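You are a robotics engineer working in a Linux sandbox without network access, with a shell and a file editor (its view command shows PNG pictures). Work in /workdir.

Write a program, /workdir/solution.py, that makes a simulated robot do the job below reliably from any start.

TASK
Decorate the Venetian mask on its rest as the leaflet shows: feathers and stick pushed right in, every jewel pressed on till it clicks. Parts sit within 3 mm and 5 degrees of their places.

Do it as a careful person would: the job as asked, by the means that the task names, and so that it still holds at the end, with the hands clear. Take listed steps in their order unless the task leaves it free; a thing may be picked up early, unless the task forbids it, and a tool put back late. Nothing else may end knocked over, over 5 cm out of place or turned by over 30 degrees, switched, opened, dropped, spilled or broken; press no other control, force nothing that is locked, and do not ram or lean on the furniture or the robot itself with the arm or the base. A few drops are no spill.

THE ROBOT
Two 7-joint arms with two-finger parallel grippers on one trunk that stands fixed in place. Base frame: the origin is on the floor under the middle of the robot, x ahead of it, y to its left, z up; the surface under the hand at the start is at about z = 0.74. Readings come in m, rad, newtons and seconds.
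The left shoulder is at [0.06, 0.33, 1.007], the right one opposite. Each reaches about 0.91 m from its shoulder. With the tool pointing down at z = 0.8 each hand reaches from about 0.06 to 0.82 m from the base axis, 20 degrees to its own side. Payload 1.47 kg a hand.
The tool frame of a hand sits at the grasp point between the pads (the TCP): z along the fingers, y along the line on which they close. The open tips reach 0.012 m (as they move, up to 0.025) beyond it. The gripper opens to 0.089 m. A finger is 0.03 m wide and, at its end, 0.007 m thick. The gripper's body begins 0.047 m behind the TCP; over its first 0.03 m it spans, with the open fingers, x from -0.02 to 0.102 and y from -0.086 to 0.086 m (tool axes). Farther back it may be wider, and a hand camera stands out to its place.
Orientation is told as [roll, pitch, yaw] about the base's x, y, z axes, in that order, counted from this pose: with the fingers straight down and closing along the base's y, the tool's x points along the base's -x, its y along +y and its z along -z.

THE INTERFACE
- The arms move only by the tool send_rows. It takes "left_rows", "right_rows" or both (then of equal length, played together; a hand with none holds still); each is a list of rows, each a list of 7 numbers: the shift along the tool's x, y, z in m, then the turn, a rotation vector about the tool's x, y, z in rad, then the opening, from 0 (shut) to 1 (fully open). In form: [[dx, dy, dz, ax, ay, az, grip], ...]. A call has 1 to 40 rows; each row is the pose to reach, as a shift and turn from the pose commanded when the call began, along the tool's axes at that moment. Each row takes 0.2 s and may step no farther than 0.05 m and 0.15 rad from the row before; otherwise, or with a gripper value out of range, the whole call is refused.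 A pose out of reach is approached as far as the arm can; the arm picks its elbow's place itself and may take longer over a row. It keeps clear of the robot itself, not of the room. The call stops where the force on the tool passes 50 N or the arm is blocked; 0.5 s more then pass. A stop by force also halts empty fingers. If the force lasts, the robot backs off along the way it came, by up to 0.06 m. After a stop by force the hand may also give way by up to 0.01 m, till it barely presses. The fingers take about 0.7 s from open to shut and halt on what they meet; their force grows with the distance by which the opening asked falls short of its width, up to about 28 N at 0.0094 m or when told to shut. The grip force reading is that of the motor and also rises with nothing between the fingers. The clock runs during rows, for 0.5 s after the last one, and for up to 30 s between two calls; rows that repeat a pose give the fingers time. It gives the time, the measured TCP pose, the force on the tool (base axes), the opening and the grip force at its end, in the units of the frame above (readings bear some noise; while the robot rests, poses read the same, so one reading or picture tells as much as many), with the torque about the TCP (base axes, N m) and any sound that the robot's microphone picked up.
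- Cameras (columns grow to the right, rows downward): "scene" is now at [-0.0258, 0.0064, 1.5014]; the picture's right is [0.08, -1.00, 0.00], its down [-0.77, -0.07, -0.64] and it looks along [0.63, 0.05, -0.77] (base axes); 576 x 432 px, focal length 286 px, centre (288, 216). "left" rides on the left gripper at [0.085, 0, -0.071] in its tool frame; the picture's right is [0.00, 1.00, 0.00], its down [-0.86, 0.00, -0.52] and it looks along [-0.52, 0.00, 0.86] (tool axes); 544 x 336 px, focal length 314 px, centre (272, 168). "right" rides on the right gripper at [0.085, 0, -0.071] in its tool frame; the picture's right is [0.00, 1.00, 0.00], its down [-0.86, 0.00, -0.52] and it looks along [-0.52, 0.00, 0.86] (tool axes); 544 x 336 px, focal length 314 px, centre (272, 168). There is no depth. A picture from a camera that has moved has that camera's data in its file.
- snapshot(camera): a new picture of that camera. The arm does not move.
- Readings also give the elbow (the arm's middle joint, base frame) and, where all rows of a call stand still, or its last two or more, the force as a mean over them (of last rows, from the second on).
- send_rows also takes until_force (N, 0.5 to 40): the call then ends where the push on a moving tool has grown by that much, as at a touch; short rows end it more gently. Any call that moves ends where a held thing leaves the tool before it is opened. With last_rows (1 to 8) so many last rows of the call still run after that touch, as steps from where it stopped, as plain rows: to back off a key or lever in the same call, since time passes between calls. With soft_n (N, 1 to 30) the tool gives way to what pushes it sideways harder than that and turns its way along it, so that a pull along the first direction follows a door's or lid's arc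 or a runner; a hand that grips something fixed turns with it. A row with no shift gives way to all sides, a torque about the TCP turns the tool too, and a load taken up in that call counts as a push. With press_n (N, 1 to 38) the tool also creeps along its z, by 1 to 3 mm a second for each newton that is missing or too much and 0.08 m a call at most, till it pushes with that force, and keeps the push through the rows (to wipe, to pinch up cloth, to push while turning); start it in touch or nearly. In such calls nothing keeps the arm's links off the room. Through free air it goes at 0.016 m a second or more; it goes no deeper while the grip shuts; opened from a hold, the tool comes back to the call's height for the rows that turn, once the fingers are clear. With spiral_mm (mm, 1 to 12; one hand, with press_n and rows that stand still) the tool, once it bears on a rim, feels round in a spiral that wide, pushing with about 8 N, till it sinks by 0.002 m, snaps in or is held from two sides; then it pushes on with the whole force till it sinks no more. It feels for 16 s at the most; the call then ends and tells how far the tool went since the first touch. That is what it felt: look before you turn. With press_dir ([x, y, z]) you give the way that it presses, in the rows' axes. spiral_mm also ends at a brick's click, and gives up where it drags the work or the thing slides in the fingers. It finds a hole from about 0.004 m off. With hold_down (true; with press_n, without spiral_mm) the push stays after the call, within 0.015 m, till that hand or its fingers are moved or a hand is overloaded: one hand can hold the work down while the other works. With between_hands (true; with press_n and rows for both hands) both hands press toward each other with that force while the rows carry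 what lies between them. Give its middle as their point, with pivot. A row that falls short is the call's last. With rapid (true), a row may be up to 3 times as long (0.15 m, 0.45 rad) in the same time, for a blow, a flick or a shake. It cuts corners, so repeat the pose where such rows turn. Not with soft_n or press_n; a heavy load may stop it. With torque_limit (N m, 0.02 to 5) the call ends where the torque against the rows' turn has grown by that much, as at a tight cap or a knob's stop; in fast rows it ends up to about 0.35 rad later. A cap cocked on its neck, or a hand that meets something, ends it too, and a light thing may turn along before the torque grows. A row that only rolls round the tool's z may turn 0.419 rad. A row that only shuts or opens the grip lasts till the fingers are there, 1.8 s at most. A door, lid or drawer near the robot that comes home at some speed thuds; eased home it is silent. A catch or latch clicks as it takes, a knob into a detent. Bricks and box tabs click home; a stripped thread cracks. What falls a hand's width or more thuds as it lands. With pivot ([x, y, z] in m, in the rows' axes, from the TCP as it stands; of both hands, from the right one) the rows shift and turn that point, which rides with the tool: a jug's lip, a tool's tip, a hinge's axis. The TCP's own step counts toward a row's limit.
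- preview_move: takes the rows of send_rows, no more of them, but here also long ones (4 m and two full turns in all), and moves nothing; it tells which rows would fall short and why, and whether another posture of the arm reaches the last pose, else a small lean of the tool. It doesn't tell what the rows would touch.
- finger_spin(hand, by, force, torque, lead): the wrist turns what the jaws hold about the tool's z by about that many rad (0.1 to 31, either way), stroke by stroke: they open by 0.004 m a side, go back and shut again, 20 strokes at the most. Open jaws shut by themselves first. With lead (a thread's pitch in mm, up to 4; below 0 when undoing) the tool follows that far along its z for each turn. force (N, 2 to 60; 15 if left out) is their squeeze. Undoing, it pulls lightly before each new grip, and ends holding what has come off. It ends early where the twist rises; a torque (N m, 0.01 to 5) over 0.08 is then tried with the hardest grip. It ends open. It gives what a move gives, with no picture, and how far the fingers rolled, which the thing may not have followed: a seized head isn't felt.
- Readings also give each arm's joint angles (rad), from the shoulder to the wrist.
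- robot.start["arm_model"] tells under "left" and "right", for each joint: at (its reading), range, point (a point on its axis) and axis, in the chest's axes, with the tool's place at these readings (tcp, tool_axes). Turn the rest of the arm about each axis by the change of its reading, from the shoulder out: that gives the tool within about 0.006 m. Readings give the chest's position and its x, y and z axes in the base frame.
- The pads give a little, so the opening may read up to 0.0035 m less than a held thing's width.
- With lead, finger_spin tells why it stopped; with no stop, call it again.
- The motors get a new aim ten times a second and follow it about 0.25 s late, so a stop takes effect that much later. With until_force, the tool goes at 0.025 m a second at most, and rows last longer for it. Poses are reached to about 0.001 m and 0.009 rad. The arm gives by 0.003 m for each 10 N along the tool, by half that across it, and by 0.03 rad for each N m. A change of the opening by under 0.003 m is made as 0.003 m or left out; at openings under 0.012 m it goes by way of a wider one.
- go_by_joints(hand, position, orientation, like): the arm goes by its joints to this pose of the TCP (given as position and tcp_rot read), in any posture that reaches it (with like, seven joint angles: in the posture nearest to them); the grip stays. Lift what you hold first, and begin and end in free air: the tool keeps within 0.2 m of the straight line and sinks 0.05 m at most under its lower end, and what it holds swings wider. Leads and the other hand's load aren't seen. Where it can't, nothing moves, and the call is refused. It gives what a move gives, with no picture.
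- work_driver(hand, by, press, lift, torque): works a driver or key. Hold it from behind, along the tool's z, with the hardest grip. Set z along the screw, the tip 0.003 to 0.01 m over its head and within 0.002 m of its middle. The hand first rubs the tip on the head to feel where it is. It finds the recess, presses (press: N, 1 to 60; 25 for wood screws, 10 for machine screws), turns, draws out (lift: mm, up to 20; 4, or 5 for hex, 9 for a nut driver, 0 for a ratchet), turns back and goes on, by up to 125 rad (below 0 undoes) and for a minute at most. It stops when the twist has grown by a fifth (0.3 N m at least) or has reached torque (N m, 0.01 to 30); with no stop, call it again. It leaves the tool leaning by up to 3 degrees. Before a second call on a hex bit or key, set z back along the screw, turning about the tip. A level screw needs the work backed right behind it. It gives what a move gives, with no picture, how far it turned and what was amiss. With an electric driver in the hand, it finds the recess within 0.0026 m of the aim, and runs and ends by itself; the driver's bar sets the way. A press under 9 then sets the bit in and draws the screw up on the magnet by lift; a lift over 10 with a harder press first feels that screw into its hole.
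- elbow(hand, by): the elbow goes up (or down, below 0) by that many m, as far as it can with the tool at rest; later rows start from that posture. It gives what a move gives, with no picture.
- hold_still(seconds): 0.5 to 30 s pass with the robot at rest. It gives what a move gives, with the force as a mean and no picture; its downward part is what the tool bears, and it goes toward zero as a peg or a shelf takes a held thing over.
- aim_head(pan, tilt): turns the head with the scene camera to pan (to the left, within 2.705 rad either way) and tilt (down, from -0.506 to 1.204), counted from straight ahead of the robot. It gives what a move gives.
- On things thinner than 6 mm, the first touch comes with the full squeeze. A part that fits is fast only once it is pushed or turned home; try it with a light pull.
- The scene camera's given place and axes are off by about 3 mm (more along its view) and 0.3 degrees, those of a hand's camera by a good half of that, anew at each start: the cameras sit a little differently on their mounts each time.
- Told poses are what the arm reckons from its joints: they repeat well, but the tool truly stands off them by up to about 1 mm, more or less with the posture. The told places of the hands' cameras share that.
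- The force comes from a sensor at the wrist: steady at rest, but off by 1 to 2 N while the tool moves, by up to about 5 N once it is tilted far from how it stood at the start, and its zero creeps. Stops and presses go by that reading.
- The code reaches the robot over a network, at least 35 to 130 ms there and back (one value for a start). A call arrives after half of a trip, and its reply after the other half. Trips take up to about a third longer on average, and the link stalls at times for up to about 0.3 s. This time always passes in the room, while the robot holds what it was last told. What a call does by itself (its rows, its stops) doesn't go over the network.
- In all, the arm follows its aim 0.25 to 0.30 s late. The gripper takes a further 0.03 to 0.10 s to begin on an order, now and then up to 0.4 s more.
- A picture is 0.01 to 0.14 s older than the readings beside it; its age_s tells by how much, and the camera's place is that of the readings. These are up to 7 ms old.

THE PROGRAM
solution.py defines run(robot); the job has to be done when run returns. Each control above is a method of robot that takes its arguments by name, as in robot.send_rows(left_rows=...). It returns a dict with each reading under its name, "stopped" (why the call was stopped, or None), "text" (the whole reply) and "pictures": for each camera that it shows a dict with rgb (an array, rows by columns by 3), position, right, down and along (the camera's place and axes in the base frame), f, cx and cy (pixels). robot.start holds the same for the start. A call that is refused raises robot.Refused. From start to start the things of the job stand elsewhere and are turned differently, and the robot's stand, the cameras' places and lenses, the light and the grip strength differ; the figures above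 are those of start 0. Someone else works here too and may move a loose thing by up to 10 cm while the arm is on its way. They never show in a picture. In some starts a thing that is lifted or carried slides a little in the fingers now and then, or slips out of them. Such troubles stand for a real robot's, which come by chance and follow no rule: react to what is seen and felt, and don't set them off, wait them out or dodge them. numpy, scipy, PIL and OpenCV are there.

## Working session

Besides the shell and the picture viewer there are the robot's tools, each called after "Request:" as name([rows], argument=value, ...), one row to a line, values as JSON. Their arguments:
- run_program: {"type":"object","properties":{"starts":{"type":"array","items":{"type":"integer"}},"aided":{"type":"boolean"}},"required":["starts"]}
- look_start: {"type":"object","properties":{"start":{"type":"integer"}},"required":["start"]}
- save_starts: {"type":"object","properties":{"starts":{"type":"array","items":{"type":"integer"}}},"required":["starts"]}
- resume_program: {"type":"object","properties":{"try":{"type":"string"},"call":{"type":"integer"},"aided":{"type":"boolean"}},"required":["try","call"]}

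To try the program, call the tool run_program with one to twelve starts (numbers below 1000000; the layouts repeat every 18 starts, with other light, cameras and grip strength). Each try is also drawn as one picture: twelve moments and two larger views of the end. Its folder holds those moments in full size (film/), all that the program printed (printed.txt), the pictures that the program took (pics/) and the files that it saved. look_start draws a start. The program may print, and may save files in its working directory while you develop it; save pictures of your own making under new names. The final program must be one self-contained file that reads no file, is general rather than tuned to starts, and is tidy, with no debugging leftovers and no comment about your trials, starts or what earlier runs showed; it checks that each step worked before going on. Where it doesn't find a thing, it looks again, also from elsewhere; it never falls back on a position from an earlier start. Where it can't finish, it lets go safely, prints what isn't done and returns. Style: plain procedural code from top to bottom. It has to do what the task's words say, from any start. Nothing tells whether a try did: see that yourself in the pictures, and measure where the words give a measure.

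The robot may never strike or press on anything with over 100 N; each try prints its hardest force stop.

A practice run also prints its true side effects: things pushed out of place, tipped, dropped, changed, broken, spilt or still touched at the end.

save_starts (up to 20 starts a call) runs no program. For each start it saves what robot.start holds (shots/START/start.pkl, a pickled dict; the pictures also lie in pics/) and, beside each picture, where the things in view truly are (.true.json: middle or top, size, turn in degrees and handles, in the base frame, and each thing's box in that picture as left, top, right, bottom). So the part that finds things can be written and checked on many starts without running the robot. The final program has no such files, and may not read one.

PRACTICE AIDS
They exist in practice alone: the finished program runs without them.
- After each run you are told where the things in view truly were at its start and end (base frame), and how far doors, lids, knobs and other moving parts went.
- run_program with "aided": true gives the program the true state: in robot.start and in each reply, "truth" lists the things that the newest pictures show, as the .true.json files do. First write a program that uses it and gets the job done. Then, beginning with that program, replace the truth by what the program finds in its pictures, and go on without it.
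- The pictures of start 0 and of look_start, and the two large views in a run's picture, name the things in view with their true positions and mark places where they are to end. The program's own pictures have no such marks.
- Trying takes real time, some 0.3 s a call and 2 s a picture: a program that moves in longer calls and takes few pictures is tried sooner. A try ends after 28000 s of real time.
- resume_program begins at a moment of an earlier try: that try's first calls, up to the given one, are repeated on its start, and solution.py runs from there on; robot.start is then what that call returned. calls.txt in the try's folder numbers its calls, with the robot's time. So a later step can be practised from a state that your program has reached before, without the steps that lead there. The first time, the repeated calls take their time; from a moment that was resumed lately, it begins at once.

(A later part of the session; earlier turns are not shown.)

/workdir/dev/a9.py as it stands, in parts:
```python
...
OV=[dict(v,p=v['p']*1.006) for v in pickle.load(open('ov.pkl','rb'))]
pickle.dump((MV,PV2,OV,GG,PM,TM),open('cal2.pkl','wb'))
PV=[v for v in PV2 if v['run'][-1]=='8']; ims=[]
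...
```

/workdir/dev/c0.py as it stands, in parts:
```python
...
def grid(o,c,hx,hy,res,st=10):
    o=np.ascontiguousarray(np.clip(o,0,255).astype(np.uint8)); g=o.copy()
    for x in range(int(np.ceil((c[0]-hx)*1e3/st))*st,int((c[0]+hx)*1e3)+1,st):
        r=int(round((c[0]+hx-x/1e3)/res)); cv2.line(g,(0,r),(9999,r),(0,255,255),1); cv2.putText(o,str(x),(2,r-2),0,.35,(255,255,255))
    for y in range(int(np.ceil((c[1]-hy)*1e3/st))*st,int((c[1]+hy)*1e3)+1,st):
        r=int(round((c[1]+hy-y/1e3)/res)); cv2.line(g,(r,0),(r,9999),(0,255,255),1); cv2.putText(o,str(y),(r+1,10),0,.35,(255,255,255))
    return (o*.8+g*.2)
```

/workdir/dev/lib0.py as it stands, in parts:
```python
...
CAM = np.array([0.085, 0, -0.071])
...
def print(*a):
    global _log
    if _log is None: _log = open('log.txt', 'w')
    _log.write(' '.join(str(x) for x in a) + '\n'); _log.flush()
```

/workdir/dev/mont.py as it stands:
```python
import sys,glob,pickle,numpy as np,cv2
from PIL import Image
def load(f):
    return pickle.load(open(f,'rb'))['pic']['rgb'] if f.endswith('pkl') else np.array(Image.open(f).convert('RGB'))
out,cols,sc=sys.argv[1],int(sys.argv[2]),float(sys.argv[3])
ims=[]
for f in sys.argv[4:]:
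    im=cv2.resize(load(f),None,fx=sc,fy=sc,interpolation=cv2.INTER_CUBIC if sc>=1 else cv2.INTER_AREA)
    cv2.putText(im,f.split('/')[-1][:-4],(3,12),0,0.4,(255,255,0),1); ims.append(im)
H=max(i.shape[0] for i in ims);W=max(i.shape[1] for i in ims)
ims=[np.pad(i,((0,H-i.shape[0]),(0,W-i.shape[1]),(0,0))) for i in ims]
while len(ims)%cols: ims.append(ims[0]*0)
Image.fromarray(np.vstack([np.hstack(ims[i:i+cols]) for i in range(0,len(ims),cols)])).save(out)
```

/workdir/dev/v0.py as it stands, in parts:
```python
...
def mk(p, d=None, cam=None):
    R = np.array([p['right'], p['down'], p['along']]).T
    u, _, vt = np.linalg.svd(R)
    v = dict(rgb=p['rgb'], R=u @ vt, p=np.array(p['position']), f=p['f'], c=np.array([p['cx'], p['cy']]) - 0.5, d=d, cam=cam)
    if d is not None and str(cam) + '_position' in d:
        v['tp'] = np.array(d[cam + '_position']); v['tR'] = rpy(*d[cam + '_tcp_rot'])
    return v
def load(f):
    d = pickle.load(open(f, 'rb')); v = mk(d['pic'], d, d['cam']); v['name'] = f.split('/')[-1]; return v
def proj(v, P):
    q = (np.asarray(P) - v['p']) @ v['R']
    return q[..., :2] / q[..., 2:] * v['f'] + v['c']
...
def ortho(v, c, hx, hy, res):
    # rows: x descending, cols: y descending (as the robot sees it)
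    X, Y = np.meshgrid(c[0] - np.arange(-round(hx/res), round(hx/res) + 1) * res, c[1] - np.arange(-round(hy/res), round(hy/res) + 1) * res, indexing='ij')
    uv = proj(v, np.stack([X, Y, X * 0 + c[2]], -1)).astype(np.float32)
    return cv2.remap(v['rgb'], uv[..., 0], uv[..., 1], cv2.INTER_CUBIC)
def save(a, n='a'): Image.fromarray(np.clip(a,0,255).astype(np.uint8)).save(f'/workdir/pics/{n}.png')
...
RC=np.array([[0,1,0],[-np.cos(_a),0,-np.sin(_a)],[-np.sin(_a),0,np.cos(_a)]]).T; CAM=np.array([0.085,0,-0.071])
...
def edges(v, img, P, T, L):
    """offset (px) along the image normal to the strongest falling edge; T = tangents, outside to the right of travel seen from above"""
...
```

View /workdir/pics/a.png

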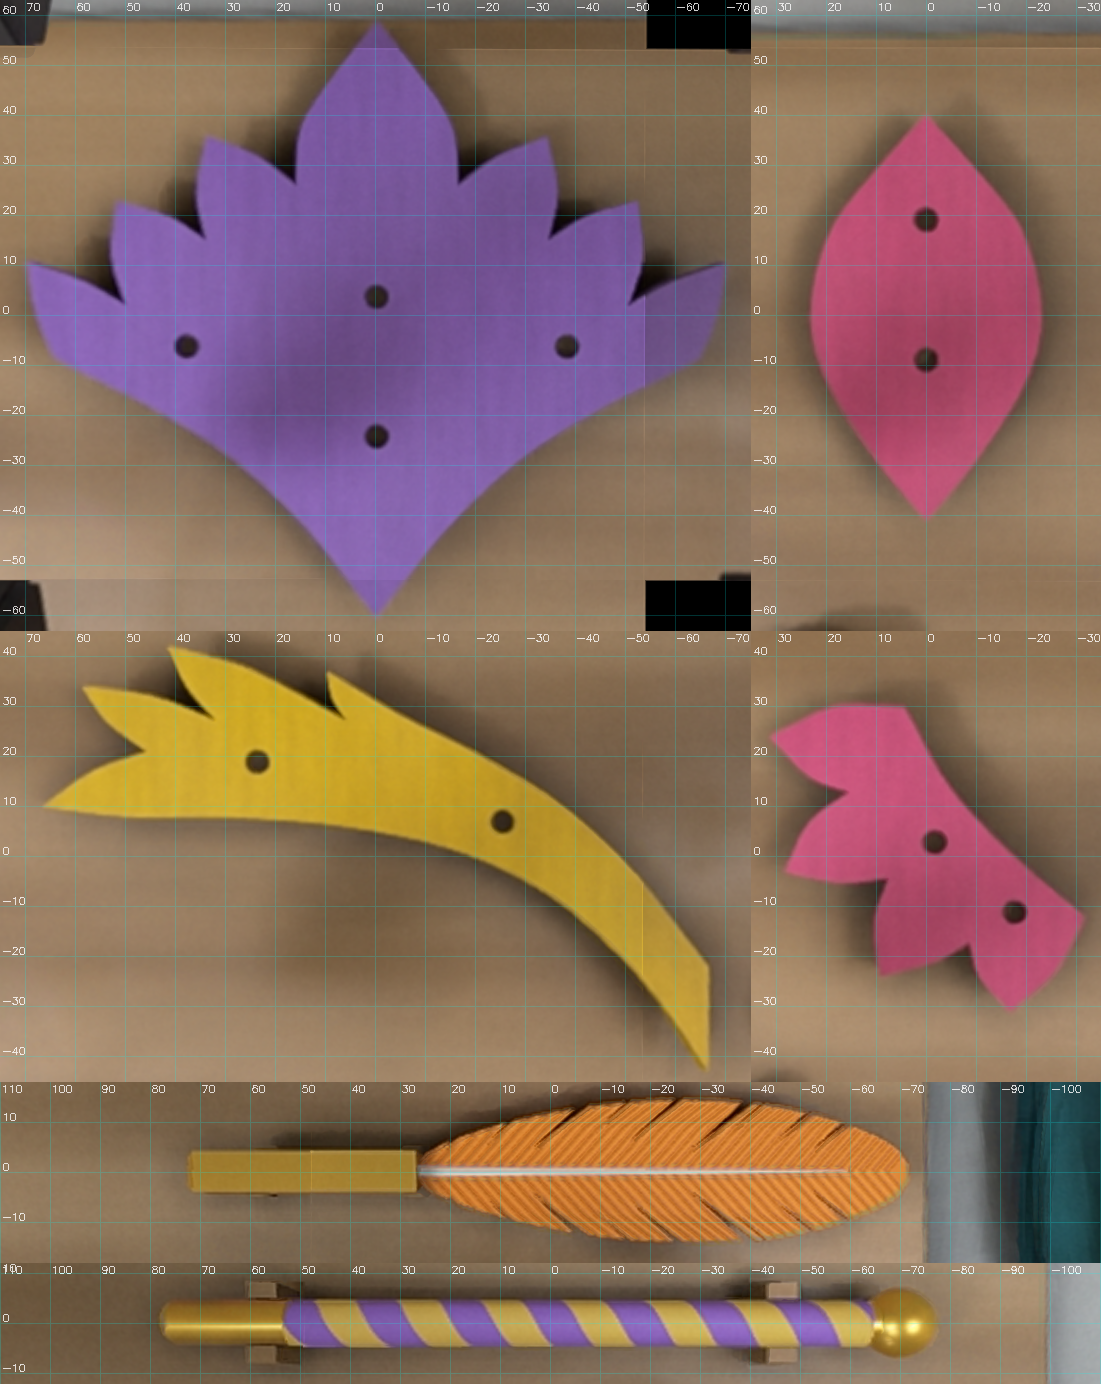

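```bash
cd /workdir/dev; rm -f ../pics/a.png ../pics/b.png; cat > a10.py <<'EOF'
from c0 import *
MV,PV,OV,GG,PM,TM=pickle.load(open('cal2.pkl','rb')); PV=[v for v in PV if v['run'][-1]=='8']
res=1e-4
def contour(b,hx,hy):
    cs,_=cv2.findContours(b.astype(np.uint8),cv2.RETR_LIST,cv2.CHAIN_APPROX_NONE); cs=sorted(cs,key=cv2.contourArea)[::-1]
    return [np.stack([hx-c[:,0,1]*res,hy-c[:,0,0]*res],1)*1e3 for c in cs if cv2.contourArea(c)>600]
def dp(C,eps,closed=True): return cv2.approxPolyDP(C.astype(np.float32)[:,None],eps,closed)[:,0].astype(float)
def show(n,C): print(n,len(C),' '.join('%.1f,%.1f'%tuple(p) for p in C))
OUT={}
for k,n,o,pegs in ((0,'crown',[.086,.33],[(46.8,0),(18.8,0),(36.8,38),(36.8,-38)]),(1,'petal',[.089,.198],[(46.8,0),(18.8,0)]),(2,'brow',[-.033,.335],[(10.8,42),(22.8,91)]),(3,'frill',[-.011,.205],[(-38.2,98),(-52.2,82)])):
    hx,hy=[(.063,.075),(.05,.035),(.046,.075),(.04,.035)][k]
    im=np.median([ortho(v,[*o,-.014],hx,hy,res) for v in PV[3*k:3*k+3]],0)
    f=[im[...,2]-im[...,1],im[...,0]+im[...,2]-2*im[...,1],im[...,1]-1.3*im[...,2]][[0,1,2,1][k]]
    ins=cv2.erode((f>.5*np.percentile(f,90)).astype(np.float32),np.ones((15,15))); lev=ndi.gaussian_filter(f*ins,25)/(ndi.gaussian_filter(ins,25)+1e-9)
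    cs=contour(ndi.gaussian_filter(f,1)>np.maximum(.5*lev,10),hx,hy); H=np.array([c.mean(0) for c in cs[1:]]); sh=np.mean(pegs,0)-H.mean(0)
    print(n,'holes',(H+sh).ravel(),'r',np.array([np.linalg.norm(c-c.mean(0),axis=1).mean() for c in cs[1:]]),'centre at',sh)
    C=ndi.gaussian_filter1d(cs[0],1.5,axis=0,mode='wrap')+sh
    if k<2:
        C=np.roll(C,-C[:,0].argmax(),0); C=C[:C[:,0].argmin()+1]; OUT[n]=dp(C,.17,False)
    else: OUT[n]=dp(C,.17)
    show(n,OUT[n])
im=np.median([ortho(v,[0,0,0],.08,.135,res)[:,::s] for v in MV[:22] for s in (1,-1) if v['p'][2]>.15],0)
f=im[...,2]; cs=contour(ndi.gaussian_filter(f,1)>125,.08,.135)
def half(C): C=C[C[:,1]>=0]; k=np.linalg.norm(C-np.roll(C,1,0),axis=1).argmax(); return np.roll(C,-k,0)
show('rim',dp(half(ndi.gaussian_filter1d(cs[0],2,axis=0,mode='wrap')),.17,False))
show('eye',dp(ndi.gaussian_filter1d([c for c in cs[1:3] if c[0,1]>0][0],2,axis=0,mode='wrap'),.15))
cs=contour(ndi.gaussian_filter(im[...,1],1)>153,.08,.135); C=half(ndi.gaussian_filter1d(cs[0],2,axis=0,mode='wrap')); show('band',dp(C[C[:,0]<-29],.15,False))
A=OV+MV[:22]
for c,a,wd in (((73.8,0),0,14),((58.5,49.5),34,14),((58.5,-49.5),-34,14),((-58,-105),-148,15)):
    def model(x):
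        an=np.radians(x[2]); u=np.array([np.cos(an),np.sin(an),0]); w=np.array([-u[1],u[0],0]); o=np.array([x[0],x[1],x[3]])
        P=[o+w*s for s in np.linspace(-5.5,5.5,8)]+[o+w*x[4]/2-u*s for s in np.linspace(1,5,5)]+[o-w*x[4]/2-u*s for s in np.linspace(1,5,5)]
        return np.array(P)/1e3,np.array([w]*8+[-u]*5+[u]*5)
    x=np.array([*c,a,-4,wd],float)
    for L in (2,1.5,1):
        ob=[(v,*edges(v,v['rgb']@[.5,.5,-1],*model(x),L)) for v in A]
        x=least_squares(lambda x:np.concatenate([((proj(v,model(x)[0])-e)*n).sum(1)[s>8] for v,e,n,s in ob]),x,loss='cauchy',f_scale=.2).x
    print('socket',x)
EOF
python3 a10.py; cat > a11.py <<'EOF'
from c0 import *
MV,PV,OV,GG,PM,TM=pickle.load(open('cal2.pkl','rb'))
ims=[]
for f in sorted(glob.glob('../runs/005_start8/*left_open.pkl')):
    v=load(f); g=GG['005_start8','left']; v.update(p=CAM+g[:3],R=Rot.from_rotvec(g[3:6]).as_matrix()@RC); w=v['d']['left_opening']
    im=cv2.resize((255*(v['rgb']/255.)**.5).astype(np.uint8),None,fx=4,fy=4,interpolation=cv2.INTER_CUBIC)
    tz=.012+np.sqrt(.055**2-(.035465-(.0888-w)/2)**2)-.042039
    for s in (1,-1):
        P=np.array([[x,s*(w/2+y),tz-z] for x in (-.015,.015) for y in (0,.007) for z in (0,.04)]); u=(proj(v,P)+.5)*4-.5
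        for i in range(8):
            for b in (1,2,4):
                if not i&b and s==1: cv2.line(im,u[i].astype(int),u[i|b].astype(int),(255,0,0),1)
    c=int((proj(v,[0,w/2,tz])[0])*4); ims.append(im[680:,c-210:c+210])
save(np.hstack(ims))
ims=[]
for s in (4,7,5,13,14,6):
    a=pickle.load(open(f'../shots/{s}/start.pkl','rb'))['pictures']['scene']; import json
    cr=[t for t in json.load(open(f'../shots/{s}/pics/000_scene.true.json'))['things'] if t['name']=='left pink frill'][0]['centre']
    ims.append(ortho(mk(a),[cr[0]-.16,cr[1]-.13,.75],.09,.3,.0008))
save(np.vstack([np.hstack(ims[i:i+2]) for i in (0,2,4)]),'b')
EOF
python3 a11.py
```

```text
crown holes [ 36.81 -37.96  46.77   0.03  18.84   0.    36.78  37.93] r [2.29 2.22 2.23 2.1 ] centre at [43.01  0.28]
crown 51 101.2,-0.1 100.7,0.7 96.4,4.5 88.1,10.7 83.3,13.9 80.3,15.2 77.7,16.0 71.8,16.3 70.4,16.6 70.6,17.6 73.1,20.9 75.2,24.6 78.2,32.5 78.3,33.7 77.6,34.1 75.4,34.7 68.5,36.1 65.3,36.1 60.4,35.1 59.8,35.5 59.8,36.2 62.4,40.5 63.7,44.1 65.4,50.8 65.3,51.5 64.9,51.9 58.2,53.2 55.2,53.3 51.4,52.6 47.3,51.5 46.7,51.6 47.0,53.0 50.2,59.1 53.2,68.0 53.3,69.3 52.5,69.7 46.7,69.0 43.0,68.0 39.2,66.6 35.9,65.1 34.8,64.3 33.2,61.6 27.5,50.2 23.4,42.8 17.9,33.6 13.9,28.2 9.6,23.1 0.6,14.2 -7.3,7.7 -16.2,0.9 -16.5,0.2
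petal holes [18.88 -0.01 46.72  0.01] r [2.23 2.19] centre at [27.71 -0.02]
petal 17 67.4,0.1 67.1,0.8 64.8,3.1 57.0,10.0 49.3,16.3 45.9,18.5 41.6,20.4 35.5,22.2 31.0,23.0 25.7,23.1 19.3,21.8 15.8,20.5 9.5,17.2 -2.1,9.6 -11.3,1.9 -12.4,0.8 -12.8,-0.0
brow holes [22.74 90.92 10.86 42.08] r [2.15 2.08] centre at [ 3.85 67.45]
brow 73 37.2,125.3 36.7,125.3 35.0,124.4 31.9,122.1 29.2,119.3 25.8,114.8 25.2,114.5 24.3,115.2 21.6,122.5 19.4,126.5 14.9,132.4 14.4,132.8 13.9,132.6 12.4,123.0 11.7,115.1 11.5,91.9 10.1,74.9 9.3,70.7 9.1,68.3 7.3,59.2 5.8,53.5 3.4,46.8 -0.5,38.3 -3.7,33.0 -7.0,28.4 -9.3,26.1 -10.9,24.0 -14.2,20.9 -15.3,19.5 -19.2,15.8 -24.7,11.4 -27.2,9.8 -27.9,9.1 -37.5,3.1 -38.6,2.2 -38.5,1.5 -36.6,0.9 -23.4,0.8 -22.5,1.0 -20.8,0.7 -19.0,0.9 -17.6,1.4 -14.6,3.5 -2.3,13.6 -1.3,14.0 -0.1,14.9 4.3,19.2 12.5,28.1 16.5,33.3 18.4,36.3 24.8,47.4 32.0,62.1 40.2,76.2 39.7,77.0 37.6,76.8 35.6,76.4 33.1,75.1 32.8,75.2 33.3,76.8 35.7,81.0 41.5,92.8 43.0,97.2 45.4,107.1 45.2,108.2 44.9,108.4 39.9,106.6 37.6,105.4 33.1,101.8 32.6,101.9 35.2,108.7 36.4,113.7 37.6,123.3 37.6,124.6
frill holes [-38.21  97.95 -52.19  82.05] r [2.2 2.2] centre at [-41.06  99.63]
frill 52 -16.7,130.1 -17.4,130.5 -18.2,130.1 -24.0,124.4 -26.0,121.6 -27.2,119.0 -27.8,116.8 -28.3,116.4 -29.2,116.9 -31.3,120.0 -32.8,121.7 -36.0,124.4 -42.3,127.3 -44.0,127.6 -44.7,125.8 -46.2,118.2 -46.4,113.5 -45.8,108.5 -46.2,108.0 -46.9,107.9 -50.8,109.4 -54.9,110.1 -61.0,109.6 -64.5,108.7 -64.8,108.0 -62.4,98.6 -61.1,95.3 -59.2,92.2 -59.1,91.5 -59.8,90.9 -64.1,89.7 -66.4,88.3 -71.3,83.7 -71.7,82.9 -71.4,82.1 -69.3,79.5 -65.0,74.6 -61.1,71.9 -54.4,68.6 -52.8,68.6 -50.9,70.5 -44.7,77.9 -37.5,85.8 -30.0,92.7 -24.1,97.0 -14.3,102.2 -11.5,104.0 -11.1,105.3 -10.7,112.4 -10.8,116.2 -11.1,118.0 -12.3,121.8
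rim 55 56.6,0.0 56.6,2.1 56.9,3.7 57.7,4.0 61.1,4.0 61.6,5.0 61.0,14.1 60.3,18.4 57.4,28.2 53.7,36.8 52.2,39.4 51.2,40.3 50.0,42.4 47.6,45.5 47.1,47.0 40.2,54.9 32.4,61.9 30.4,65.0 29.5,67.3 29.1,71.2 29.0,86.3 28.1,91.8 25.4,103.0 22.8,110.4 19.3,118.2 13.0,129.8 12.5,130.0 -3.3,122.0 -9.6,119.1 -14.7,117.4 -26.6,114.0 -33.2,111.3 -39.1,107.5 -40.0,106.4 -42.2,104.9 -42.4,104.0 -44.1,103.5 -45.2,102.8 -51.9,96.0 -53.7,93.5 -59.0,82.7 -61.2,77.4 -64.0,68.7 -65.3,62.0 -65.6,58.9 -65.5,54.8 -62.9,42.1 -61.5,30.2 -61.4,23.5 -62.1,19.3 -63.6,14.4 -66.3,8.7 -68.9,5.0 -72.8,1.1 -73.3,0.0
eye 31 -14.5,89.3 -14.2,88.7 -12.5,73.4 -12.5,67.1 -12.9,61.4 -14.1,53.8 -15.3,48.0 -17.2,41.6 -18.6,38.0 -20.1,34.8 -22.7,30.7 -25.9,26.7 -28.4,24.2 -30.6,22.4 -35.3,19.5 -38.9,17.6 -39.5,18.6 -42.0,26.6 -43.0,31.8 -43.2,35.2 -43.1,41.6 -42.6,46.5 -41.4,52.3 -40.3,56.1 -38.1,61.8 -35.5,66.8 -32.5,71.7 -29.3,76.1 -24.4,81.6 -20.9,84.6 -15.0,89.2
band 44 -29.0,112.8 -32.5,111.3 -32.9,110.9 -32.6,110.1 -30.8,107.7 -30.7,107.0 -31.0,106.4 -35.4,102.7 -36.2,101.6 -35.9,98.1 -36.6,96.3 -37.6,95.6 -38.6,95.6 -39.4,96.0 -41.2,97.8 -42.0,97.9 -44.9,95.7 -48.0,92.4 -51.6,86.0 -51.4,84.6 -50.2,83.1 -50.2,81.1 -50.9,80.2 -52.4,79.8 -53.8,80.3 -54.3,80.1 -56.8,74.4 -57.5,71.9 -58.0,70.9 -60.0,63.1 -60.3,55.8 -59.5,51.1 -59.6,50.1 -59.1,49.1 -58.4,46.2 -57.3,40.4 -56.2,29.7 -56.1,26.0 -56.3,22.2 -57.6,15.6 -59.5,10.7 -62.4,5.0 -65.7,0.6 -66.0,0.0
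socket [73.8  -0.   -0.12 -4.24 13.87]
socket [58.77 49.25 33.82 -4.16 13.92]
socket [ 58.82 -49.26 -33.69  -4.2   14.03]
socket [ -57.98 -104.73 -147.88   -4.08   15.09]
```

View /workdir/pics/a.png

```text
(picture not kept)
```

View /workdir/pics/b.png

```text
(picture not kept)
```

```bash
cd /workdir/dev; rm -f ../pics/a.png
cat > a12.py <<'EOF'
from c0 import *
import json
ims=[]
for s in range(18):
    a=pickle.load(open(f'../shots/{s}/start.pkl','rb'))['pictures']['scene']
    cr=[t for c in ('scene','left') for t in json.load(open(f'../shots/{s}/pics/000_{c}.true.json'))['things'] if t['name']=='left pink frill'][0]['centre']
    ims.append(grid(ortho(mk(a),[cr[0]+.011+.23,cr[1]-.205,.74],.1,.3,.0012),[.23,0],.1,.3,.0012,50))
save(np.vstack([np.hstack(ims[i:i+3]) for i in range(0,18,3)]))
EOF
python3 a12.py
```

```text
(no output)
```

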